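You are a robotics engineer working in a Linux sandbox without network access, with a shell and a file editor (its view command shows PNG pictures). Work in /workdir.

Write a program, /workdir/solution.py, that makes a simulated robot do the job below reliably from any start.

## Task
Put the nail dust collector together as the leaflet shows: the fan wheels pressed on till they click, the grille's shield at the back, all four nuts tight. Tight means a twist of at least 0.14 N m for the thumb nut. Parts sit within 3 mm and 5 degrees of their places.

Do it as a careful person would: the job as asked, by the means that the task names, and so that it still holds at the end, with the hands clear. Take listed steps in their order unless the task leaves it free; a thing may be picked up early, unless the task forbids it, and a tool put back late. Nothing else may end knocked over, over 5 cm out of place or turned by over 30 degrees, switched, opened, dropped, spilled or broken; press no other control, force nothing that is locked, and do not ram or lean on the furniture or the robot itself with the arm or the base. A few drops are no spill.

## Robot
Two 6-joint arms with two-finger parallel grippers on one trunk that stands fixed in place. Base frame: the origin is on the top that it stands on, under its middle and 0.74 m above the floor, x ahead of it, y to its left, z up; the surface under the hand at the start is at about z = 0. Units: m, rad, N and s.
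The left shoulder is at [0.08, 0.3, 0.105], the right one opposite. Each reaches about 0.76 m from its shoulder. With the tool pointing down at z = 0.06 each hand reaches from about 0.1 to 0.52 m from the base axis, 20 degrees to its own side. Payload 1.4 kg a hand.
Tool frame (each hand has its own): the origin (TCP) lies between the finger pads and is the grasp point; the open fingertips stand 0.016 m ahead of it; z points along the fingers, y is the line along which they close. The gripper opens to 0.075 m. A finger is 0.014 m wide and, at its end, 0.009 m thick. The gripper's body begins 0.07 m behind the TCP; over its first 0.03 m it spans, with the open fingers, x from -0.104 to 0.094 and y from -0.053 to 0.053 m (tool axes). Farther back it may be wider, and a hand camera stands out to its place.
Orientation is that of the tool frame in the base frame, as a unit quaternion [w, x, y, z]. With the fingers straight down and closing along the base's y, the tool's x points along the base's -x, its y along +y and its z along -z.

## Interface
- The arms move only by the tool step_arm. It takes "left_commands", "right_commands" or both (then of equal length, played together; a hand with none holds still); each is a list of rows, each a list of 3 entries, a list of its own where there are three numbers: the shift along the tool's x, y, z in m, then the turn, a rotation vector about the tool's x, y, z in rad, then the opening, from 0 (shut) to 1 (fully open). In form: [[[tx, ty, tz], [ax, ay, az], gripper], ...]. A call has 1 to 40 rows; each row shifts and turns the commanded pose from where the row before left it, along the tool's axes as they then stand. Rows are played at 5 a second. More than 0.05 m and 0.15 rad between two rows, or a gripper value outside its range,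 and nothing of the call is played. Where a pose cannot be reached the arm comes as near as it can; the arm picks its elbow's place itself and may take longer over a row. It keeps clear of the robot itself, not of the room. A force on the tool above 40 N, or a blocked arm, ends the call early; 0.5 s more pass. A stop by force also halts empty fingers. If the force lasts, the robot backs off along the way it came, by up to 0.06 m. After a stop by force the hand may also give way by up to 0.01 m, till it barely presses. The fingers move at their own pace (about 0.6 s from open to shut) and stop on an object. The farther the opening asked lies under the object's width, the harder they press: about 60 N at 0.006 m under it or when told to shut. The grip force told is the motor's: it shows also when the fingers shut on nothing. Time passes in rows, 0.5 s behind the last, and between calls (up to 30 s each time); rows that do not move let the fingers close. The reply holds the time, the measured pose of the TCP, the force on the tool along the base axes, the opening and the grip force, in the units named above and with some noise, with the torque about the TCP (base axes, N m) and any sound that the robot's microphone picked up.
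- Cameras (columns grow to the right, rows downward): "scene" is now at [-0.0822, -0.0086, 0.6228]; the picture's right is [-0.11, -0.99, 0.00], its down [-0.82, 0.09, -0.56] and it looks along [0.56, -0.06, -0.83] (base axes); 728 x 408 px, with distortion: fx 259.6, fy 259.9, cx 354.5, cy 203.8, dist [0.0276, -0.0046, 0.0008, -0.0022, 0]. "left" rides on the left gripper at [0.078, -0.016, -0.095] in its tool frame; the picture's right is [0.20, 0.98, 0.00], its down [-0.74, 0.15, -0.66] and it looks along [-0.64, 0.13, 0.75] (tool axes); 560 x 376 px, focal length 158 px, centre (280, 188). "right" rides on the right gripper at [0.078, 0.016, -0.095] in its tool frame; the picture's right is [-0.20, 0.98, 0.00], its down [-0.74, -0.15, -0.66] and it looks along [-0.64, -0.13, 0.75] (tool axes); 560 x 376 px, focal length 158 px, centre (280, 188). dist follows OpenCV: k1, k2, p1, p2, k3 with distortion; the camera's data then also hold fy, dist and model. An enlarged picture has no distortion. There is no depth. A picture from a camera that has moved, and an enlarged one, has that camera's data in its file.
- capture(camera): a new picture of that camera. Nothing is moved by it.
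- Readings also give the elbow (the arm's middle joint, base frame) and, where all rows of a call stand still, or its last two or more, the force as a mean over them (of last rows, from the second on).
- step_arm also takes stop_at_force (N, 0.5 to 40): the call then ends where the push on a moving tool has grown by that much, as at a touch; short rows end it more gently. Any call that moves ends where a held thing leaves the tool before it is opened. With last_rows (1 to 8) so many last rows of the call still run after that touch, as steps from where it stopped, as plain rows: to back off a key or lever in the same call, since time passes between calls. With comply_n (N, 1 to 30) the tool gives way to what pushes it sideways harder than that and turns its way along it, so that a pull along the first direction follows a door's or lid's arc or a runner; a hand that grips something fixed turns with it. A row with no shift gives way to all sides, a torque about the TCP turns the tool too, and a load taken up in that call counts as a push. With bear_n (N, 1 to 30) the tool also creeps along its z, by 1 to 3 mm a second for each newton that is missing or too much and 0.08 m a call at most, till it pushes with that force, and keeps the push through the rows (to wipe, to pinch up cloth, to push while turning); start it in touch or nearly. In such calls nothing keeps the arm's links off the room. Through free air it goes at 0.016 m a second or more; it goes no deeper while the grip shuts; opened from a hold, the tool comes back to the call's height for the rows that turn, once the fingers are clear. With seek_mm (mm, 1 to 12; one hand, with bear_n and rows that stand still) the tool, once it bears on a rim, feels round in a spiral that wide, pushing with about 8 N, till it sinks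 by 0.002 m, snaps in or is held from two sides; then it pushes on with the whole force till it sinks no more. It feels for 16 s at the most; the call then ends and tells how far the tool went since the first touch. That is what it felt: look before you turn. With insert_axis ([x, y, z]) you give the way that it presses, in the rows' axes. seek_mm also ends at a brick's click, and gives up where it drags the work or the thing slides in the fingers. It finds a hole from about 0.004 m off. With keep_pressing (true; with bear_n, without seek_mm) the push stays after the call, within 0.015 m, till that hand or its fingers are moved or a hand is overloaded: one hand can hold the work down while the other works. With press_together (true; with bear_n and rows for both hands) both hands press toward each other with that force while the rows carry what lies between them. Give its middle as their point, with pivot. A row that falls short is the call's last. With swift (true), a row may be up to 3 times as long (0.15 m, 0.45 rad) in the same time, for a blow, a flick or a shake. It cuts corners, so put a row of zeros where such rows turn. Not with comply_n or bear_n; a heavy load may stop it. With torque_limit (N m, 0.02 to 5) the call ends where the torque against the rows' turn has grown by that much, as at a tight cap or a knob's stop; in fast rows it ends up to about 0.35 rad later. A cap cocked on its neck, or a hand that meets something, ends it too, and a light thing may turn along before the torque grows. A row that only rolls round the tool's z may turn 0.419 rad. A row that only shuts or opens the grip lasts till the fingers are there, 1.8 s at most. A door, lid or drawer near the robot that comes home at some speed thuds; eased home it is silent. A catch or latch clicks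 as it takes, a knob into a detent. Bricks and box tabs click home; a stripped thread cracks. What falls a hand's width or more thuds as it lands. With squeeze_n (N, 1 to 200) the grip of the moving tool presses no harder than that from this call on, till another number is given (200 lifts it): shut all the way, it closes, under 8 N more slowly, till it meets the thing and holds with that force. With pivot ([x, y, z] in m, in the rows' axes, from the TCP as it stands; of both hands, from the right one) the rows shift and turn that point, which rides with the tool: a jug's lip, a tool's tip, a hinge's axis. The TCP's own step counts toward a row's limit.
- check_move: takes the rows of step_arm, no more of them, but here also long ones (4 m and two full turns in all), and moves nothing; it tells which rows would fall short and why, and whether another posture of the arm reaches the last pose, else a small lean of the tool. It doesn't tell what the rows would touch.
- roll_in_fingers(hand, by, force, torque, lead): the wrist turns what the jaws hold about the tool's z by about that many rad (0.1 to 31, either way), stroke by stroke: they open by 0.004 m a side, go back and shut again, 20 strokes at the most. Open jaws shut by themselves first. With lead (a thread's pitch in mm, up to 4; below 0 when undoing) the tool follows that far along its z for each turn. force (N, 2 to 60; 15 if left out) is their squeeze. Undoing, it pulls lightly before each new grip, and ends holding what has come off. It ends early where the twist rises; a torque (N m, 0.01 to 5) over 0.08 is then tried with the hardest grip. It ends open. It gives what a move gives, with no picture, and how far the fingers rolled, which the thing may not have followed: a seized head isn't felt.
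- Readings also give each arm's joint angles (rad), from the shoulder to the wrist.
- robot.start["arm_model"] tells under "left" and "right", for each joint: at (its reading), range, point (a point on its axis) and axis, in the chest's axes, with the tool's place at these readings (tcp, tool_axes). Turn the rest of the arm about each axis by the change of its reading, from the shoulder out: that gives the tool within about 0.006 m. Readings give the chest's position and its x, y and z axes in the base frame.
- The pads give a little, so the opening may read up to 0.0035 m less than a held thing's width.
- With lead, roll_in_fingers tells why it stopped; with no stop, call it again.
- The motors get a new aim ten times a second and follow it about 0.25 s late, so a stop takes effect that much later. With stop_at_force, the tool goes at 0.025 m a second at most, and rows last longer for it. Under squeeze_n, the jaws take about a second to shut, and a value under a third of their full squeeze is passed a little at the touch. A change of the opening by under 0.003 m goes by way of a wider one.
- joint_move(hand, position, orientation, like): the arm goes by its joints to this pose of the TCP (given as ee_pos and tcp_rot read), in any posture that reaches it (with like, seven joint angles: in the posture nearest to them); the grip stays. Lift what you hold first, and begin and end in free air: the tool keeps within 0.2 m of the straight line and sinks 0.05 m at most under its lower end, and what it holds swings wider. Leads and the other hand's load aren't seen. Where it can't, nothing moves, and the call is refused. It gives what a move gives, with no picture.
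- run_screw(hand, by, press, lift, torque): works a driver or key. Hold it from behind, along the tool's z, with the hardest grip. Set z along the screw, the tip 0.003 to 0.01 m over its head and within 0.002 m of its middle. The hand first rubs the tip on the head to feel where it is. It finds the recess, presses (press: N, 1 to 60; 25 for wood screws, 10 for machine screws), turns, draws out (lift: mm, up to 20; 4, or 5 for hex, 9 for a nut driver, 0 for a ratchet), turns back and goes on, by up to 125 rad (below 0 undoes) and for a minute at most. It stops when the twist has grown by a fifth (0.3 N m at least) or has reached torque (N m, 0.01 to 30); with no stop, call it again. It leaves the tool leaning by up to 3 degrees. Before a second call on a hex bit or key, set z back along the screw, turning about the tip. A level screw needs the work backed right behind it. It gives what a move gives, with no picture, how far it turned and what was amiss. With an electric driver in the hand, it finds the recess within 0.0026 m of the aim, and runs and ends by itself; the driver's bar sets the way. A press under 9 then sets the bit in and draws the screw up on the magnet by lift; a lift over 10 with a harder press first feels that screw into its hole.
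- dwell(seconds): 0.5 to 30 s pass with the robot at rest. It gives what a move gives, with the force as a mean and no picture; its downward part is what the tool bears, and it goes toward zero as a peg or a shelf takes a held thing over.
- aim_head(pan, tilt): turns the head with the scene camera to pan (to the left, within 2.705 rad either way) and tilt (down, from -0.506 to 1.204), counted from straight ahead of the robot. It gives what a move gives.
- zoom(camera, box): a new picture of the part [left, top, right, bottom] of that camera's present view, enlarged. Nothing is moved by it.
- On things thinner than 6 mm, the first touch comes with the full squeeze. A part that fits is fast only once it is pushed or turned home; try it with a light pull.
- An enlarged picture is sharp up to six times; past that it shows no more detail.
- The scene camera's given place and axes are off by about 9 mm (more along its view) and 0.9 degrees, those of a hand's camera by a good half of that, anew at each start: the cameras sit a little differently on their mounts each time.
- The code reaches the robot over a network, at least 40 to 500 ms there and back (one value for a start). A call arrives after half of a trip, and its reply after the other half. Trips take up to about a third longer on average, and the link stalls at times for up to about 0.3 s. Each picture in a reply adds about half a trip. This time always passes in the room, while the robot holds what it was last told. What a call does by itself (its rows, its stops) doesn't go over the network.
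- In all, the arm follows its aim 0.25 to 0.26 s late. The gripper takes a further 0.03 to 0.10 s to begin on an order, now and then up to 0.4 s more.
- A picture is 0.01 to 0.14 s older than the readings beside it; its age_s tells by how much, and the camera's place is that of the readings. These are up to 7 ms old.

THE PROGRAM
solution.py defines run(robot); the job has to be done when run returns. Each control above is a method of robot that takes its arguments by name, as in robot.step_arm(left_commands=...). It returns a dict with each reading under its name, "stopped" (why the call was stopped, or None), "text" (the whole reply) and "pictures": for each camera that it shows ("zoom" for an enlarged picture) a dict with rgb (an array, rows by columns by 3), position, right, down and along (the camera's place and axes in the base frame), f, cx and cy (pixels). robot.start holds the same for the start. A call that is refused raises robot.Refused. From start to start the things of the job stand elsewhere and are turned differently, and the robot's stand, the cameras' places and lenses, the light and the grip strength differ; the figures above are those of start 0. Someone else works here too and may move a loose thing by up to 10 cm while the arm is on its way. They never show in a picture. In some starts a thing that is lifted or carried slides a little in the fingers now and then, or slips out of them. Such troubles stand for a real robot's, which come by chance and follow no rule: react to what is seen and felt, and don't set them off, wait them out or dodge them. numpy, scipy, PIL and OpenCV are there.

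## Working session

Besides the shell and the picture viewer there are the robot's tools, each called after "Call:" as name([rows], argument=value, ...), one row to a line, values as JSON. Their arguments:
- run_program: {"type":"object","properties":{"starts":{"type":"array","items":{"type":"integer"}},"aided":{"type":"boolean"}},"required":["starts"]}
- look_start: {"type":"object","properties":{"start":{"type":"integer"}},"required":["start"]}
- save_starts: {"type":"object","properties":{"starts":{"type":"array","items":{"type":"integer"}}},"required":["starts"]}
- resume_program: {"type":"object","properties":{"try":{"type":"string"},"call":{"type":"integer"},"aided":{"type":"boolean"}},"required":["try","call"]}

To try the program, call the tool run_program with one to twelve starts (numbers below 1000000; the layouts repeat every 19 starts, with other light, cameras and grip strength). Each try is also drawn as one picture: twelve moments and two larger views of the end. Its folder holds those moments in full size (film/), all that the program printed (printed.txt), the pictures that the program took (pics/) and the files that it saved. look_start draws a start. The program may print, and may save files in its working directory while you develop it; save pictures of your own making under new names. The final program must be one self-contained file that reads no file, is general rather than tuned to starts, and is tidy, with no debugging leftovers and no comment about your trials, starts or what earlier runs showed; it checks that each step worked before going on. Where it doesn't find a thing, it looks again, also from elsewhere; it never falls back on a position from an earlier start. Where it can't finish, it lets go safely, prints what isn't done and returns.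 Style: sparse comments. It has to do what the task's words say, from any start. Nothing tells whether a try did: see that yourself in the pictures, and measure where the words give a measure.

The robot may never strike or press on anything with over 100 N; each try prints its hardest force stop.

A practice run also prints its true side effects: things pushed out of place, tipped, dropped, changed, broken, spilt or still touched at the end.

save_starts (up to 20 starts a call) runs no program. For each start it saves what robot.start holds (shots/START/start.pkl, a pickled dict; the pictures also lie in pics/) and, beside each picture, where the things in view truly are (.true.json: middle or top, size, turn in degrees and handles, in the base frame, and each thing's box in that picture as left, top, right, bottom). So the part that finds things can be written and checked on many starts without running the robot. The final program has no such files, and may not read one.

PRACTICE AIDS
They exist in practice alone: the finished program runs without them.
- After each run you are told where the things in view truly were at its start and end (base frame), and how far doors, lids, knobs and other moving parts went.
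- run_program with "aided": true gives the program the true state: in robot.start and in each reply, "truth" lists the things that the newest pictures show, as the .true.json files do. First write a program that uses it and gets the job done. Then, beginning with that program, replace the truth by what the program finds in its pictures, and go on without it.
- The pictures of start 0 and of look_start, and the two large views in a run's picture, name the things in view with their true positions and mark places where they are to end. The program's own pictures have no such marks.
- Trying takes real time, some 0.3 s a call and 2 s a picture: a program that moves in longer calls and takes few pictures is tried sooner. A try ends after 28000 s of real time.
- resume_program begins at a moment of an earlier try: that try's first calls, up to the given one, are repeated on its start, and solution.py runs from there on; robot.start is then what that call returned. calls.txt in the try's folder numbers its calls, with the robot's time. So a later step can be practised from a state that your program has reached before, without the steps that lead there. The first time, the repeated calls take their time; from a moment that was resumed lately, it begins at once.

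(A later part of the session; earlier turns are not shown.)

```bash
cd /workdir; cat src/s3_view.py src/s6_calib.py src/s7_spot.py
```

```text
# ---------------------------------------------------------------- pictures and edge fitting

class View:
    def __init__(self, picture):
        rgb = np.asarray(picture['rgb'])
        self.f, self.centre = picture['f'], np.array([picture['cx'], picture['cy']]) - .5
        if picture.get('dist') is not None:
            ideal = np.array([[self.f, 0, self.centre[0]], [0, self.f, self.centre[1]], [0, 0, 1]])
            real = ideal.copy()
            real[1, 1] = picture['fy']
            rgb = cv2.undistort(rgb, real, np.asarray(picture['dist'], float), None, ideal)
        self.rgb = rgb
        self.size = np.array(rgb.shape[1::-1])
        self.log = np.log(cv2.GaussianBlur(rgb.astype(np.float32), (0, 0), .7) + 40)
        U, _, V = np.linalg.svd(np.c_[picture['right'], picture['down'], picture['along']])
        self.T = pose(picture['position'], U @ V)
        self.mask = np.zeros(rgb.shape[:2], np.uint8)

    def project(self, X):
        return X[..., :2] / np.maximum(X[..., 2:], 1e-3) * self.f + self.centre

    def shows(self, u, border=3):
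        i = np.rint(np.clip(u, 0, self.size - 1)).astype(int)
        return ((u > border) & (u < self.size - 1 - border)).all(-1) & (self.mask[i[..., 1], i[..., 0]] == 0)

    def cover(self, X):
        hull = cv2.convexHull(np.clip(self.project(X), -2e4, 2e4).astype(np.int32))
        cv2.fillConvexPoly(self.mask, hull, 1)

    @staticmethod
    def sample(image, u):
        u = u.astype(np.float32)
        return cv2.remap(image, u[..., 0], u[..., 1], cv2.INTER_LINEAR, borderMode=cv2.BORDER_REPLICATE)

    def visible(self, shape, T, others=(), gap=3., most=900):
        """Edge points in sight of a shape at T (camera frame), with their pixels and normals."""
        eye = inv(T)[:3, 3]
        E = shape.outline(eye)
        X = move(T, E[:, :3])
        u = self.project(X)
        along = self.project(X + E[:, 3:6] @ T[:3, :3].T * MM) - u
        normal = unit(along)[:, ::-1] * [-1, 1]
        wall = self.project(X + np.outer(np.minimum(E[:, 6], .02), T[:3, 2])) - u
        ok = (X[:, 2] > .03) & self.shows(u) & ((E[:, 6] == 1) | (np.abs((wall * normal).sum(1)) > 4))
        walk = np.cumsum(np.minimum(np.linalg.norm(np.diff(u, axis=0, prepend=u[:1]), axis=1) / gap, 1))
        ok &= np.diff(np.floor(walk), prepend=0) > 0
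        ok &= np.cumsum(ok) % (ok.sum() // most + 1) == 0
        ok[ok] = ~shape.hides(E[ok, :3], eye)
        for other, place in others:
            ok[ok] = ~other.hides(move(inv(place), X[ok]), inv(place)[:3, 3])
        return E[ok, :3], u[ok], normal[ok]

    def edges(self, u, normal, reach):
        """Offsets and strengths of the three strongest edges along each normal."""
        s = np.arange(-reach - 1, reach + 1.01, .5)
        line = u[:, None] + normal[:, None] * s[:, None]
        along = (normal[:, ::-1] * [-1, 1])[:, None]
        profile = sum(self.sample(self.log, line + along * k) for k in (-1.2, 0, 1.2)) / 3
        slope = np.linalg.norm(profile[:, 2:] - profile[:, :-2], axis=2)
        a, b, c = slope[:, :-2], slope[:, 1:-1], slope[:, 2:]
        peak = np.where((b > a) & (b >= c) & (b > .012) & self.shows(line[:, 2:-2], 1), b, 0)
        offset = s[2:-2] + .25 * (a - c) / np.minimum(a - 2 * b + c, -1e-9)
        best = np.argsort(-peak, 1)[:, :3]
        return np.take_along_axis(offset, best, 1), np.take_along_axis(peak, best, 1)

    def fit(self, shape, T, spread, reaches=(8, 4, 2.5), others=()):
        """Refines T on the picture's edges; spread is its uncertainty in the shape's own axes.

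        Returns the pose, the share of the edges that were found and the information gained.
        """
        guess, prior = T, np.diag(np.asarray(spread, float) ** -2)
        for reach in reaches:
            P, u, normal = self.visible(shape, T, others)
            if len(P) < 12:
                return guess, 0., 0 * prior
            offset, strength = self.edges(u, normal, reach)
            merit = np.minimum(strength / .08, 1) * np.sqrt(strength / np.maximum(strength[:, :1], 1e-9))
            rows = np.arange(len(P))
            for scale in np.geomspace(reach / 1.5, max(reach / 4, .6), 5):
                X = move(T, P)
                miss = ((self.project(X) - u) * normal).sum(1)[:, None] - offset
                vote = merit / (1 + (miss / scale) ** 2) ** 2
                miss, vote = miss[rows, vote.argmax(1)], vote.max(1)
                push = np.c_[normal, -(normal * X[:, :2] / X[:, 2:]).sum(1)] * self.f / X[:, 2:] @ T[:3, :3]
                J = np.c_[push, np.cross(P, push)]
                weighted = J.T * vote / (2 * scale) ** 2
                information = weighted @ J
                T = T @ twist(-np.linalg.solve(information + prior, weighted @ miss + prior @ untwist(inv(guess) @ T)))
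        aligned = np.divide(*self.slopes(self.project(move(T, P))[None], normal))[0] > .85
        found = (np.abs(miss) < 1) & (vote > .05) & aligned
        weakest = np.linalg.eigvals(np.linalg.solve(normal.T @ normal + np.eye(2), normal[found].T @ normal[found]))
        return T, (found.mean() + weakest.real.min()) / 2, information

    @cached_property
    def tints(self):
        r, g, b = np.moveaxis(np.log(cv2.GaussianBlur(self.rgb.astype(np.float32), (0, 0), .6) + 6), 2, 0)
        return np.dstack([r - g, g - b, (r + g + b) / 3])

    @cached_property
    def gradient(self):
        smooth = cv2.GaussianBlur(self.log, (0, 0), 1.2)
        gx, gy = (cv2.Sobel(smooth, cv2.CV_32F, *k) / 8 for k in ((1, 0), (0, 1)))
        return np.dstack([(gx * gx).sum(2), 2 * (gx * gy).sum(2), (gy * gy).sum(2)])

    def slopes(self, u, normal):
        """The squared gradient at each pixel along the normal, and in all."""
        xx, xy, yy = np.moveaxis(self.sample(self.gradient, u), -1, 0)
        a, b = np.moveaxis(normal.astype(np.float32), -1, 0)
        return np.maximum(xx * a * a + xy * a * b + yy * b * b, 0), xx + yy + 1e-9

    def strength(self, u, normal):
        across, total = self.slopes(u, normal)
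        return np.minimum(np.sqrt(across) / .03, 1) * (across / (total + 1e-4)) ** 2

    def search(self, shape, T, span, others=(), count=3):
        """The best matches as (score, pose) when the outline is shifted by up to span pixels."""
        P, _, normal = self.visible(shape, T, others, gap=6, most=500)
        if len(P) < 8:
            return [(0., T)]
        X = move(T, P)
        u = self.project(X)
        pan, tilt = (self.project(X @ rot(a / self.f).T) - u for a in np.eye(3)[:2])
        s = np.arange(-span, span + .1, 1.5)
        score = np.array([self.strength(u + a * pan + s[:, None, None] * tilt, normal).mean(1) for a in s])
        peaks = sorted(np.argwhere(score == cv2.dilate(score, np.ones((3, 3)))), key=lambda p: -score[tuple(p)])
        return [(score[i, j], pose(R=rot(np.array([s[i], s[j], 0]) / self.f)) @ T) for i, j in peaks[:count]]


# ---------------------------------------------------------------- calibration on the case

DOWN = np.diag([-1., 1, -1])
GOOD = .45


def locate(view, shape, T, spread, span, others=(), enough=.6, rounds=2):
    """Searches span pixels round T (camera frame); returns the best pose, its quality and its information."""
    spread, random = np.asarray(spread, float), np.random.default_rng(0)
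    best = T, 0., np.zeros((6, 6))
    for count in (0, 8, 24, 24, 24)[:rounds + 1]:
        guesses = [(T, best[0])[i % 2] @ twist(random.normal(size=6) * spread * 1.2) for i in range(count)] or [T]
        starts = sorted((s for guess in guesses for s in view.search(shape, guess, span, others)), key=lambda s: -s[0])
        for _, start in starts[:2 + count // 8]:
            result = view.fit(shape, start, spread, (8, 5, 3, 2.5), others)
            if best[1] < result[1] < enough:
                result = max(result, view.fit(shape, result[0], spread, (10, 6, 4, 2.5), others), key=lambda r: r[1])
            best = max(best, result, key=lambda r: r[1])
            if best[1] > enough:
                return best
    return best


class Calibration:
    """Joint offsets (6), camera mount (6) and height of the stand (1), from views of the case on the table.

    The readings are taken to give the true place of the fingertips in the first posture.
    """
    SPREAD = np.r_[np.array([.5, .7, 1.3, 3.2, 1.8, 3]) * DEG, np.array([4, 4, 6]) * MM, [.5 * DEG] * 3, 3 * MM]

    def __init__(self, arm):
        self.arm, self.home = arm, arm.reading
        self.x = np.zeros(13)
        self.stands, self.sights = [], []
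        self.apply()

    def apply(self):
        arm = self.arm
        arm.offset, arm.mount = self.x[:6].copy(), CAMERA @ twist(self.x[6:12])
        STAND[:] = (fk(self.home) - fk(self.home + arm.error(self.home)))[:3, 3] + (self.x[12] - 2 * MM) * UP

    def new_stand(self, T):
        self.stands.append(T)
        self.solve()

    def slopes(self, q, stand):
        tool, points, axes = chain(q)
        T = self.stands[stand]
        seen = inv(tool @ self.arm.mount) @ T
        joints = -adjoint(inv(T)) @ np.c_[np.cross(points, axes), axes].T
        home, points, axes = chain(self.home + self.arm.offset)
        J = np.zeros((6, 13 + 3 * len(self.stands)))
        J[:, :6], J[:, 6:12], J[2, 12] = joints, -adjoint(inv(seen)), -1
        J[:3, :6] += (np.cross(axes, home[:3, 3] - points) @ T[:3, :3]).T
        J[[0, 1, 5], 13 + 3 * stand + np.arange(3)] = 1
        return seen, J, joints @ joints.T * (.06 * DEG) ** 2 + np.diag(np.repeat([.4 * MM, .15 * DEG], 3) ** 2)

    def solve(self):
        prior = np.r_[self.SPREAD, [.012, .012, .04] * len(self.stands)] ** -2
        for _ in range(4):
            H, b = np.diag(prior), prior * np.r_[self.x, np.zeros(3 * len(self.stands))]
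            for reading, stand, T, covariance in self.sights:
                seen, J, noise = self.slopes(reading + self.arm.error(reading), stand)
                miss, weight = untwist(inv(T) @ seen), np.linalg.inv(noise + covariance)
                weight /= 1 + miss @ weight @ miss / 40 * (len(self.sights) > 2)
                H, b = H + J.T @ weight @ J, b + J.T @ weight @ miss
            step = -np.linalg.solve(H, b)
            self.x += step[:13]
            self.stands = [T @ flat(*d) for T, d in zip(self.stands, step[13:].reshape(-1, 3))]
            self.apply()
        self.covariance = np.linalg.inv(H)

    def expect(self, q):
        seen, J, noise = self.slopes(q, len(self.stands) - 1)
        return seen, np.sqrt(np.diag(J @ self.covariance @ J.T + noise))

    def gain(self, q):
        _, J, noise = self.slopes(q, len(self.stands) - 1)
        return np.linalg.slogdet(np.eye(6) + np.linalg.solve(noise, J @ self.covariance @ J.T))[1]

    def add(self, view, others):
        """Returns whether the case was found in the view."""
        seen, spread = self.expect(self.arm.q)
        span = np.clip(3 * spread[:2].max() * view.f / seen[2, 3], 5, 55)
        spread = spread * 1.2 + np.repeat([MM, .3 * DEG], 3)
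        T, quality, information = locate(view, SHAPES['case'], seen, spread, span, others, rounds=4)
        note('sight', round(quality, 2), untwist(inv(seen) @ T) / MMDEG, pic=(view, SHAPES['case'], T))
        if quality > GOOD:
            self.sights.append((self.arm.reading, len(self.stands) - 1, T, np.linalg.inv(information + np.eye(6))))
            self.solve()
        return quality > GOOD


# ---------------------------------------------------------------- spotting parts by colour and silhouette

SKINS = dict(SHAPES, filter=Shape(*[(x, 0, 3, 84, 8.8) for x in (-38, 38)], *[(0, y, 79, 3, 8.8) for y in (-40.5, 40.5)],
                                  (0, 0, 6.2, 40.3, 20.3)))
TABLE_MIDDLE = np.array([.38, -.28])
WOOD = np.array([.15, .21])
MERIT = dict(case=.24, grille=.33, rest=.2, guard=.34, filter=.14, wheel=.2, motor=.14, nut=.14)


def ramp(x, low, high):
    return np.clip((x - low) / (high - low), 0, 1)


def disc(radius):
    return cv2.getStructuringElement(cv2.MORPH_ELLIPSE, (2 * int(radius) + 1,) * 2)


def evidence(kind, warm, yellow, dark):
    """How much each pixel looks like the part, from log(R/G), log(G/B) and its darkness against the table."""
    gold = ramp(yellow - warm, .2, .4) * ramp(warm, 0, .1)
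    black = ramp(dark, .2, .65) * ramp(-yellow, -.3, -.15) * ramp(warm, -.35, -.2)
    return {
        'case': lambda: ramp(-yellow - warm, -.3, -.16) * ramp(warm, -.25, -.15) * ramp(yellow, -.2, -.1),
        'motor': lambda: np.maximum(gold, black),
        'gold': lambda: gold,
        'wheel': lambda: ramp(-warm - yellow, .1, .5) * ramp(-yellow, .05, .25),
        'guard': lambda: ramp(dark, .15, .6) * ramp(-yellow, -.35, -.15) * ramp(warm, -.2, -.1),
        'filter': lambda: ramp(-warm, .08, .28) * ramp(yellow, -.2, 0),
        'grille': lambda: ramp(warm - .35 * yellow, .14, .25) * ramp(yellow, -.05, .07),
        'nut': lambda: black,
        'rest': lambda: np.maximum(ramp(warm - yellow, .15, .35) * ramp(-yellow, -.12, -.02), .6 * black),
    }[kind]().astype(np.float32)


def hulls(shape, T):
    circle = np.linspace(0, 2 * np.pi, 20, endpoint=False)
    for p in shape.prisms:
        ring = (np.c_[np.cos(circle), np.sin(circle)] * p[2] if len(p) == 4
                else np.array([[1, 1], [1, -1], [-1, -1], [-1, 1]]) * p[2:4]) / 2 + p[:2]
        yield move(T, np.vstack([np.c_[ring, np.full(len(ring), z)] for z in (0, p[-1])]))


def top_view(view, centre, half, cell, level):
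    """The picture laid out on a level plane: places, which of them are seen, and their tints against the wood."""
    xy = np.asarray(centre) + cell * np.stack(np.mgrid[-half:half + 1, -half:half + 1], -1)
    X = move(inv(view.T), np.dstack([xy, np.full(xy.shape[:2], level)]))
    u = view.project(X)
    known = view.shows(u, 0) & (X[..., 2] > .02)
    warm, yellow, light = np.moveaxis(view.sample(view.tints, u), 2, 0)
    wood = known & (np.abs(yellow - warm - .05) < .1) & (np.abs(warm - WOOD[0]) < .13)
    if wood.sum() < 100:
        return xy, known, warm, yellow, np.percentile(view.tints[..., 2], 70) - light
    size = 2 * int(.06 / cell) + 1
    share = cv2.blur(wood.astype(np.float32), (size, size))
    local = (cv2.blur(light * wood, (size, size)) + .03 * np.median(light[wood])) / (share + .03)
    return xy, known, warm + WOOD[0] - np.median(warm[wood]), yellow + WOOD[1] - np.median(yellow[wood]), local - light


def spot(view, kind, centre, radius, floor=0., count=6, yaws=None):
    """Likely places of an upright part within radius of centre, as (score, pose), the best first."""
    shape, eye = SKINS[kind], view.T[:3, 3]
    cell = np.clip(shape.half.max() / 30, .0015, .005)
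    level = floor + shape.prisms[0][-1] * .6
    pad = int((np.hypot(*shape.half) + shape.top + .012) / cell)
    xy, known, *tints = top_view(view, centre, int(radius / cell) + pad, cell, level)
    E = evidence(kind, *tints)
    if kind in ('guard', 'grille', 'wheel'):
        E = cv2.morphologyEx(E * known, cv2.MORPH_CLOSE, disc(3 if kind == 'wheel' else 1))
    E = (E * known).astype(np.float32)
    if yaws is None:
        yaws = [0] if shape.round else np.arange(0, 360 if kind in ('case', 'grille') else 180, 5) * DEG
    scores = []
    for yaw in yaws:
        inside = np.zeros((2 * pad + 1,) * 2, np.uint8)
        for P in hulls(shape, flat(*centre, yaw, floor)):
            cast = eye[:2] + (P[:, :2] - eye[:2]) * (eye[2] - level) / np.maximum(eye[2] - P[:, 2:], .01)
            corners = ((cast - centre) / cell + pad)[:, ::-1] * 16
            cv2.fillConvexPoly(inside, cv2.convexHull(corners.astype(np.int32)), 1, shift=4)
        around = cv2.dilate(inside, disc(4)) - inside
        template = inside / inside.sum() - around / max(around.sum(), 1) * (2 if kind in ('nut', 'motor') else 1)
        scores.append(cv2.matchTemplate(E, template.astype(np.float32), cv2.TM_CCORR))
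    best, turn = np.max(scores, 0), np.argmax(scores, 0)
    xy = xy[pad:-pad, pad:-pad]
    best[np.linalg.norm(xy - centre, axis=2) > radius] = 0
    if kind in ('motor', 'nut'):
        gold = cv2.blur(evidence('gold', *tints) * known, (19, 19))[pad:-pad, pad:-pad]
        best *= ramp(gold, .01, .08) if kind == 'motor' else ramp(-gold, -.15, -.05)
    found = []
    while len(found) < count and best.max() > .15:
        i = np.unravel_index(best.argmax(), best.shape)
        found.append((float(best[i]), flat(*xy[i], yaws[turn[i]], floor)))
        best[np.linalg.norm(xy - xy[i], axis=2) < 1.6 * shape.half.min()] = 0
    return found


def mosaic(tiles, f=1080):
    size = (np.array([1.3, 1.08]) * f).astype(int)
    rgb = np.zeros((size[1], size[0], 3), np.uint8)
    for tile in tiles:
        k = f / tile['f']
        shift = size / 2 - .5 - k * (np.array([tile['cx'], tile['cy']]) - .5)
        cv2.warpAffine(tile['rgb'], np.c_[k * np.eye(2), shift], size.tolist(), rgb, borderMode=cv2.BORDER_TRANSPARENT)
    return View(dict(tiles[0], rgb=rgb, f=f, cx=size[0] / 2, cy=size[1] / 2))


def cover_robot(view, q):
    joints, ball = chain(q)[1], unit(np.random.default_rng(0).normal(size=(60, 3)))
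    links = (([*FOOT, 0], joints[1], .04), (joints[1], joints[2], .045), (joints[2], joints[3], .055), (0 * UP, .3 * UP, .045))
    plate = [(FOOT[0] + x, FOOT[1] + y, 0) for x in (-.042, .042) for y in (-.105, .105)]
    for points in [np.vstack([a + ball * radius, b + ball * radius]) for a, b, radius in links] + [plate]:
        X = move(inv(view.T), points)
        if np.sum(X[:, 2] > .02) > 2:
            view.cover(X[X[:, 2] > .02])


def find(view, kind, centre, radius, others=(), count=1, slack=1.):
    """Up to count parts on the table near a place, by colour and then by their edges, as (merit, pose)."""
    shape, camera, found = SHAPES[kind], inv(view.T), []
    others = [(t.shape, camera @ t.T) for t in others]
    spread = np.r_[.008, .008, np.array([.002, .004, .004]) * slack, .001 if shape.round else .06]
    candidates = spot(view, kind, centre, radius, count=count + 2)
    for score, T in candidates:
        if score < .65 * candidates[:count][-1][0]:
            break
        guesses = [T]
        if shape.top > .025 and not shape.round:
            yaws = yaw_of(T) + np.arange(-12, 13, 2) * DEG
            guesses = [G for flip in ((0,) if kind == 'rest' else (0, np.pi))
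                       for _, G in spot(view, kind, T[:2, 3], .08, count=1, yaws=yaws + flip)] or guesses
        span = np.clip(shape.half.max() / 4, .008, .03) * view.f / (camera @ T)[2, 3]
        fits = [locate(view, shape, camera @ G, spread, span, others, rounds=1 - shape.round) for G in guesses]
        T, quality, _ = max(fits, key=lambda fit: fit[1])
        if .25 < quality < .6 and not shape.round:
            again = locate(view, shape, camera @ levelled(view.T @ T), spread, span, others)
            T, quality = again[:2] if again[1] > quality else (T, quality)
        found.append((score * quality, view.T @ T))
    best = []
    for merit, T in sorted(found, key=lambda f: -f[0]):
        if merit > MERIT[kind] and all(apart(T, other) > 1.6 * shape.half.min() for _, other in best):
            best.append((merit, T))
    return best[:count]


def find_leaflet(view, facing):
    """The leaning board whose outline matches best, among those that face a point."""
    corners = np.array([(-208, -91, 2), (208, -91, 2), (208, 55, 265), (-208, 55, 265), (-208, -91, 2)]) * MM
    P = np.vstack([np.linspace(a, b, n + 2)[1:-1] for a, b, n in zip(corners, corners[1:], (16, 12, 14, 14))])
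    along = np.repeat(unit(np.diff(corners, axis=0)), (16, 12, 14, 14), 0)
    camera, centre = inv(view.T), polar(.33, -1.05)
    best = 0, flat(*centre, np.arctan2(*(centre - facing)[::-1]) - np.pi / 2)
    for radius, step, turn, fine in ((.15, .005, 45, 2), (.012, .002, 3, .5)):
        T, grid = best[1], np.arange(-radius, radius, step)
        shifts = np.stack(np.meshgrid(grid, grid, 0), -1).reshape(-1, 1, 3)
        for yaw in np.arange(-turn, turn, fine) * DEG:
            guess = T @ flat(0, 0, yaw)
            X = move(camera @ guess, P) + shifts @ view.T[:3, :3]
            u = view.project(X)
            normal = unit(view.project(X + along @ (camera @ guess)[:3, :3].T * MM) - u)[..., ::-1] * [-1, 1]
            score = np.where(view.shows(u), view.strength(u, normal), .2).mean(1)
            if score.max() > best[0]:
                best = score.max(), pose(shifts[score.argmax(), 0]) @ guess
    return best[1]


def find_table(view, things):
    """The outline of the wooden top, kept a little inside its edges."""
    cell = .005
    xy, known, warm, yellow, dark = top_view(view, TABLE_MIDDLE, 130, cell, 0.)
    wood = known & (cv2.blur(yellow - warm, (3, 3)) < .12) & (warm + yellow > .15) & (dark < .6)
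    wood = cv2.morphologyEx(wood.astype(np.uint8), cv2.MORPH_OPEN, disc(4))
    count, labels, sizes, _ = cv2.connectedComponentsWithStats(cv2.erode(wood, disc(2)))
    points = [xy[labels == 1 + sizes[1:, cv2.CC_STAT_AREA].argmax()]] if count > 1 else []
    points += [footprint(t.shape, t.T, -.005) for t in things] + [[FOOT, (0, 0)]]
    return cv2.convexHull(np.vstack(points).astype(np.float32))[:, 0]
```

```bash
cd /workdir; cat src/s8_plan.py src/t1_fit.py
```

```text
# ---------------------------------------------------------------- grasps and places

TIP = .016
# Width between the pads, the point that they take (y, z), and the ways they may close.
HOLDS = {
    'case': (10.4, (-18.6, 52), (0, 180)),
    'motor': (32, (0, 15.5), range(0, 360, 15)),
    'wheel': (23.3, (0, 13), range(0, 360, 15)),
    'guard': (5.2, (0, 12), (90, 270)),
    'filter': (6.2, (0, 15.5), (90, 270)),
    'grille': (3.2, (51.4, 12), (0, 180)),
    'nut': (21.5, (0, 9), range(0, 360, 15)),
    'rest': (44, (0, 20), (0, 180)),
}
# Places in the case, and how far above its place a part first meets the case.
SEATS = {
    'motor': ([(x, y, 7.7) for x, y in WELLS], 8.7),
    'wheel': ([(x, y, 28) for x, y in WELLS], 7.7),
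    'guard': ([(0, 29.5, 41.4)], 23.4),
    'filter': ([(-44, 29.5, 44.2), (44, 29.5, 44.2)], 20.6),
    'grille': ([(0, 29.5, 64.8)], 16.2),
    'nut': ([(x, y, 67.8) for x, y in STUDS], 13.2),
    'rest': ([(0, -57, 42)], 5),
}
# Where the fingertips may press to drag a part.
PRESS = {
    'motor': [(0, 0, 27.5)],
    'wheel': [(0, 0, 16)],
    'guard': [(x, 0, 2.8) for x in (-60, -35, 35, 60)],
    'filter': [(-22, 0, 8.8), (22, 0, 8.8)],
    'grille': [(x, 0, 3) for x in (-70, 0, 70)],
    'nut': [(0, 0, 16.4)],
    'rest': [(x, 0, 35) for x in (-60, -30, 0, 30, 60)],
}


def width_of(kind):
    return HOLDS[kind][0] * MM


def turns_of(kind, step=15):
    """The turns about its upright axis that leave a part looking the same."""
    if SHAPES[kind].round:
        return [flat(0, 0, a * DEG) for a in range(0, 360, step)]
    return [np.eye(4)] if kind in ('case', 'grille') else [np.eye(4), flat(0, 0, np.pi)]


def hold(kind, yaw, tilt):
    """The tool's pose in the part's frame."""
    y, z = np.array(HOLDS[kind][1]) * MM
    return flat(0, y, yaw, z) @ pose(R=DOWN @ rot([0, tilt, 0])) @ pose([0, 0, .005 - TIP])


def strain(q):
    """Grows as the joints near their limits."""
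    room = np.minimum(q - Q_LOW, Q_HIGH - q) / [.3, .3, .5, .15, .3, .3]
    return (np.maximum(1 - room, 0) ** 2).sum() * 2 + .15 * abs(q[5])


class Room:
    """Judges tool poses against the things that stand around."""

    def __init__(self, things, fixed, gap, margins=(.004, .008, .012)):
        self.tight, *self.wider = (Relief(things, fixed, margin) for margin in margins)
        self.hand = hand_points(gap)
        self.sightline = np.linspace([0, 0, TIP], CAMERA[:3, 3], 12)

    def cost(self, T):
        q = ik(T)
        if q is None:
            return np.inf
        P = arm_points(q, self.hand)[0]
        P[:, 2] -= .08 * np.maximum(np.linalg.norm(P - T[:3, 3], axis=1) - .04, 0)
        if self.tight.clearance(P) < 0:
            return np.inf
        crowded = np.mean([relief.clearance(P) < 0 for relief in self.wider])
        return strain(q) + 1.5 * crowded + 2 * (self.tight.clearance(move(T, self.sightline)) < 0)


def near_robot(T):
    return np.hypot(*T[:2, 3]) < .19 or reach_of(T) < .18


def ranked_holds(kind, T, room, most=40):
    """Feasible holds as (cost, tool pose in the part's frame), the cheapest first."""
    options = []
    for tilt in sorted(range(-most, most + 1, 8), key=abs):
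        if options and min(o[0] for o in options) < abs(tilt) / 8 - 2 and not near_robot(T):
            break
        holds = [hold(kind, yaw * DEG, tilt * DEG) for yaw in HOLDS[kind][2]]
        options += [(cost + abs(tilt) / 8, G) for G in holds for cost in [room.cost(T @ G)] if cost < np.inf]
    return sorted(options, key=lambda o: o[0])


def best_turn(kind, place, G, room, step=15):
    """The cost and pose of the easiest way to set a part, held by G, at a place."""
    return min([(room.cost(raised(place, .004) @ turn @ G), place @ turn) for turn in turns_of(kind, step)], key=lambda o: o[0])


def dip(q, depth):
    """The turn of the shoulder alone that lowers the tool by depth; the other joints then stay stuck where they are."""
    return SHOULDER * depth / max(reach_of(fk(q)) - .02, .1)


def lookouts(target, relief, distance, seed=0):
    """Postures from which the hand camera sees a point, as (cost, posture)."""
    random, hand, found = np.random.default_rng(seed), hand_points(OPEN), []
    facing = rot([0, 0, np.arctan2(*(target[:2] - FOOT)[::-1])])
    for side, lean, roll, u, v, far in random.uniform([-.7, -1.35, -1.9, -1, -.8, .85], [.7, .2, 1.9, 1, -.3, 1.25], (2500, 6)):
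        R = facing @ rot([side, lean, 0]) @ DOWN @ rot([0, 0, roll])
        ray = CAMERA[:3, :3] @ unit([u, v, 1])
        slant = np.arccos(-R[2] @ ray)
        q = ik(pose(target - R @ (ray * far * distance + CAMERA[:3, 3]), R)) if slant < 1.05 else None
        if q is None or relief.clearance(arm_points(q, hand)[0]) < .035:
            continue
        hidden = relief.clearance(target - np.outer(np.linspace(.25, 1, 10), R @ ray * distance)) < 0
        found.append((2 * slant ** 2 + u * u + 8 * (v + .5) ** 2 + 3 * hidden + strain(q) / 3, q))
        if len(found) == 70:
            break
    return found


def footprint(shape, T, margin=0.):
    if shape.round:
        a = np.linspace(0, 2 * np.pi, 12, endpoint=False)
        ring = np.c_[np.cos(a), np.sin(a)] * (shape.half + margin)
    else:
        ring = np.array([[1, 1], [1, -1], [-1, -1], [-1, 1]]) * (shape.half + margin)
    return move(T, np.c_[ring, np.zeros(len(ring))])[:, :2].astype(np.float32)


def overlap(a, b):
    return cv2.intersectConvexConvex(a / MM, b / MM)[0]


def inside(hull, points):
    return all(cv2.pointPolygonTest(hull, (float(x), float(y)), False) >= 0 for x, y in points)


def case_places(case, others, fixed, table):
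    """Places for the case with every stud in easy reach, and the parts in the way of each; the best first."""
    options = []
    prints = [footprint(t.shape, t.T) for t in others]
    blocked = Relief([], fixed, .03)
    for reach in (.27, .29, .31, .33, .35):
        for bearing in np.arange(0, 56, 5) * DEG:
            for flip in (0, np.pi):
                for skewed in (0, -12, 12, -24, 24):
                    T = flat(*polar(reach, bearing), bearing + np.pi / 2 + flip + skewed * DEG)
                    far = max(reach_of(T @ pose([x * MM, y * MM, 0])) for x, y in STUDS)
                    if far > .37 or not inside(table, footprint(case.shape, T)) or blocked.at(move(T, case.shape.sole)).any():
                        continue
                    area = footprint(case.shape, T, .022)
                    clash = [t for t, p in zip(others, prints) if overlap(area, p) > 0]
                    cost = (sum({'nut': 1, 'motor': 1, 'wheel': 1.3}.get(t.kind, 20) for t in clash) + abs(skewed) / 30 + abs(reach - .33) * 15
                            + abs(wrap(yaw_of(T) - yaw_of(case.T))) + (flip > 0))
                    options.append((cost, T, clash))
    return sorted(options, key=lambda o: o[0])


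def free_places(thing, others, fixed, table, keep_off=()):
    """Clear places on the table for a part as (cost, pose), the best first."""
    taken = (Relief(others, fixed).map > 0).astype(np.uint8)
    outside = np.ones_like(taken)
    cv2.fillConvexPoly(outside, Relief.cell(table)[:, ::-1].astype(np.int32), 0)
    for area in keep_off:
        cv2.fillConvexPoly(taken, Relief.cell(area)[:, ::-1].astype(np.int32), 1)
    space = cv2.distanceTransform(1 - taken, cv2.DIST_L2, 3) * Relief.CELL
    space = np.minimum(space, cv2.distanceTransform(1 - outside, cv2.DIST_L2, 3) * Relief.CELL + .01) * (1 - outside)
    options = []
    for yaw in [0] if thing.shape.round else np.arange(0, 360, 20) * DEG:
        sole = thing.shape.sole[:, :2] @ rot([0, 0, yaw])[:2, :2].T
        for reach in np.arange(.19, .47, .02):
            for bearing in np.arange(-25, 112, 1.1 / reach) * DEG:
                xy = polar(reach, bearing)
                room = space[tuple(Relief.cell(sole + xy).T)].min()
                if room > .012 and np.hypot(*xy) > .19:
                    options.append((.05 / min(room, .04) + 4 * np.linalg.norm(xy - thing.T[:2, 3])
                                    + 25 * max(abs(reach - .32) - .06, 0), xy, yaw))
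    return [(cost, flat(*xy, yaw)) for cost, xy, yaw in sorted(options, key=lambda o: o[0])[:400]]


def plan_drag(thing, others, fixed, table):
    """The shift that best brings a far part to where it can be gripped."""
    relief = Relief(others, fixed, .008)
    room = Room(others, fixed, width_of(thing.kind) + .025, (.008, .016))
    sole = move(thing.T, thing.shape.sole)
    options = []
    for turn in np.arange(-80, 81, 10) * DEG:
        way = -rot([0, 0, bearing_of(thing.T) + turn])[0] * [1, -1, 0]
        bumps = 0
        for length in np.arange(.02, .33, .02):
            T = pose(way * length) @ thing.T
            heights = relief.at(sole + way * length)
            if heights.max() > .045 or not inside(table, [T[:2, 3]]):
                break
            bumps += np.mean(heights > 0)
            holds = ranked_holds(thing.kind, T, room, 32) if reach_of(T) < .62 else []
            cost = holds[0][0] if holds else 8 + 40 * max(reach_of(T) - .45, 0)
            options.append((cost + 10 * length + 60 * bumps + 3 * (bumps > 0), way * length))
            if cost < 1:
                break
    return min(options, key=lambda o: o[0]) if options else (np.inf, None)


def plan_press(thing, step, room):
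    """The pose from which the shut fingertips best press on a part to drag it."""
    facing, options = rot([0, 0, bearing_of(thing.T)]), []
    for point in np.array(PRESS[thing.kind]) * MM:
        touch = move(thing.T, point)
        for tilt in np.arange(0, 70, 5) * DEG:
            for roll in (1.5, -1.5, 0):
                R = facing @ rot([0, -tilt, 0]) @ DOWN @ rot([0, 0, roll])
                T = pose(touch + (.001 + .009 * np.sin(tilt)) * UP - R[:, 2] * TIP, R)
                cost = room.cost(T) + room.cost(pose(step) @ T)
                options.append((cost + 2 * tilt + (roll == 0) + 20 * np.linalg.norm(touch[:2] - FOOT) + 60 * np.hypot(*point[:2]), T))
    cost, T = min(options, key=lambda o: o[0])
    return T if cost < np.inf else None


class Job(Hands):
    def fetch(self, kind, seat):
        for _ in range(7):
            if not self.loose(kind):
                self.survey()
            if not self.loose(kind):
                self.search(kind)
            thing = min(self.loose(kind), key=lambda t: abs(reach_of(t.T) - .25))
            self.bring_near(thing)
            holds = self.holds(thing, self.case.T @ seat)
            note('fetch', kind, thing.T[:2, 3] / MM, [round(c, 1) for c, _ in holds[:3]])
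            if not holds:
                self.stow(thing)
            elif self.pick(thing, holds[0][1]):
                return thing
        raise Trouble(f'the {kind} could not be picked up')

    def sight_held(self, loosely):
        """Measures how the part sits in the fingers."""
        arm, thing = self.arm, self.held
        self.check_held()
        view = arm.look(thing.corners(arm.tool @ inv(self.grip)), .008)
        camera = inv(arm.mount)
        for slack in (1, 5) if loosely else (.4, 1, 5):
            spread = np.array([1.5 * MM, .6 * MM, 1.5 * MM, .7 * DEG, 2 * DEG, .5 * DEG]) * [slack, 1, slack, 1, slack, 1]
            spread = np.sqrt(adjoint(self.grip) ** 2 @ spread ** 2)
            if thing.shape.round:
                spread[5] = .001
            seen, quality, _ = locate(view, thing.shape, camera @ inv(self.grip), spread, 2 * slack * MM * view.f / .125)
            note('held', slack, round(quality, 2), untwist(inv(self.grip) @ inv(seen) @ camera) / MMDEG, pic=(view, thing.shape, seen))
            if quality > GOOD:
                self.grip = inv(seen) @ camera
                return
        self.put_back()

    def put_back(self):
        kind = self.held.kind
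        self.put(self.held.T)
        raise Trouble(f'the {kind} sits badly in the fingers')

    def sight_case(self, across=.003):
        view = self.arm.look(self.case.corners(), .005)
        for across in (across, .012):
            T, quality = self.measure(self.case, view, across=across, turn=across * 4)
            if quality > GOOD:
                self.set_case(T)
                return T
        raise Trouble('the case is not where it was')

    def height(self, place):
        return move(inv(place), (self.arm.tool @ inv(self.grip))[:3, 3])[2]

    def posture(self, place, height):
        q = ik(place @ pose(height * UP) @ self.grip, .03)
        if q is None:
            self.put_back()
        return q

    def insert(self, seat):
        arm, thing, kind = self.arm, self.held, self.held.kind
        rim = SEATS[kind][1] * MM
        arm.shift(UP * .03)
        self.sight_held(True)
        cost, place = best_turn(kind, self.case.T @ seat, self.grip, self.seat_room(thing), 3)
        note('turn', round(cost, 1))
        if cost == np.inf:
            self.put_back()
        seat = inv(self.case.T) @ place
        clear = max(.088 - seat[2, 3], rim + .015)
        self.travel(above(self.posture(place, 0), clear))
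        arm.settle(above(self.posture(place, 0), clear), tolerance=2 * MM)
        self.check_held()
        place = self.sight_case() @ seat
        points = move(inv(self.grip), thing.shape.sole[::7])
        for attempt in range(5):
            q = self.posture(place, rim)
            lift = dip(q, .005)
            if attempt == 0:
                arm.follow([above(q, h) - arm.lag + RUN_UP / 2 for h in np.arange(clear - rim, .009, -.01)], .012)
            miss = arm.settle(q - lift, points, .45 * MM)
            self.sight_held(False)
            place = self.sight_case(.0015) @ seat
            off = (move(inv(place) @ fk(arm.q + lift), move(inv(self.grip), thing.shape.sole))
                   - thing.shape.sole - rim * UP)
            if thing.shape.round:
                off = off.mean(0, keepdims=True)
            note('hover', round(miss / MM, 2), untwist(inv(place) @ fk(arm.q + lift) @ inv(self.grip)) / MMDEG)
            if np.abs(off[:, :2]).max() < (.55 + .15 * attempt) * MM:
                break
        arm.play([arm.aim + lift * k for k in (.4, .8, 1.2, 1.6, 2, 2.4, 2.8)])
        note('dipped', untwist(inv(place) @ arm.tool @ inv(self.grip)) / MMDEG, self.sounds())
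        if self.height(place) < rim - .002:
            arm.follow([self.posture(place, h) - arm.lag for h in np.arange(self.height(place) - .002, -.004, -.002)], .004)
            note('lowered', untwist(inv(place) @ arm.tool @ inv(self.grip)) / MMDEG, self.sounds())
        base = arm.aim.copy()
        for force in (4, 8, 14, 20, 26) if kind == 'wheel' else (3,):
            arm.play([(arm.aim + base + lead(arm.q, -force * UP)) / 2, base + lead(arm.q, -force * UP)])
            note('pressed', force, untwist(inv(place) @ arm.tool @ inv(self.grip)) / MMDEG, arm.reply['right_wrist_force'], self.sounds())
        self.sight_held(False); place = self.sight_case(.0015) @ seat
        note('BOTTOM', kind, untwist(inv(place) @ arm.tool @ inv(self.grip)) / MMDEG)
        if kind == 'nut':
            self.screw(place)
        thing.seat = seat
        self.release(.006, clear)
        case = self.sight_case()
        T, quality = self.measure(thing, arm.look(thing.corners(), .008), case @ seat, .002, .003, .03, .02)
        note('seated', kind, round(quality, 2), untwist(inv(case @ seat) @ T) / MMDEG)

    def seat_room(self, thing):
        return Room([], self.fixed, OPEN) if thing.kind == 'rest' else self.room(thing, .006, (0, .002, .004, .006))

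    def sounds(self):
        return [line for line in self.arm.reply['text'].split('\n') if not line.startswith(('left_', 'right_', 'chest', 'head', 'clock'))]

    def screw(self, place):
        arm = self.arm
        for _ in range(8):
            arm.read(self.robot.roll_in_fingers(hand='right', by=15, force=15, torque=.2, lead=.8))
            arm.adrift = True
            note('rolled', untwist(inv(place) @ arm.tool @ inv(self.grip)) / MMDEG, arm.gap / MM, arm.reply['stopped'], self.sounds())
            if arm.reply['stopped']:
                break

    def step(self, kind, index):
        seat = pose(np.array(SEATS[kind][0][index]) * MM)
        thing = self.fetch(kind, seat)
        self.insert(seat)
        self.seated[kind, index] = thing

    def prepare(self):
        self.survey()
        self.calibrate(5)
        self.survey(anchored=True)
        self.move_case()

    def work(self):
        if not self.calibration.sights:
            self.prepare()
            checkpoint(self)
        self.fixed = np.maximum(Relief([self.leaflet], None, .006).map, robot_relief(self.arm))
        for kind, index in ORDER:
            if (kind, index) not in self.seated:
                self.step(kind, index)
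                checkpoint(self)


def run(robot):
    Job(robot).work()
```

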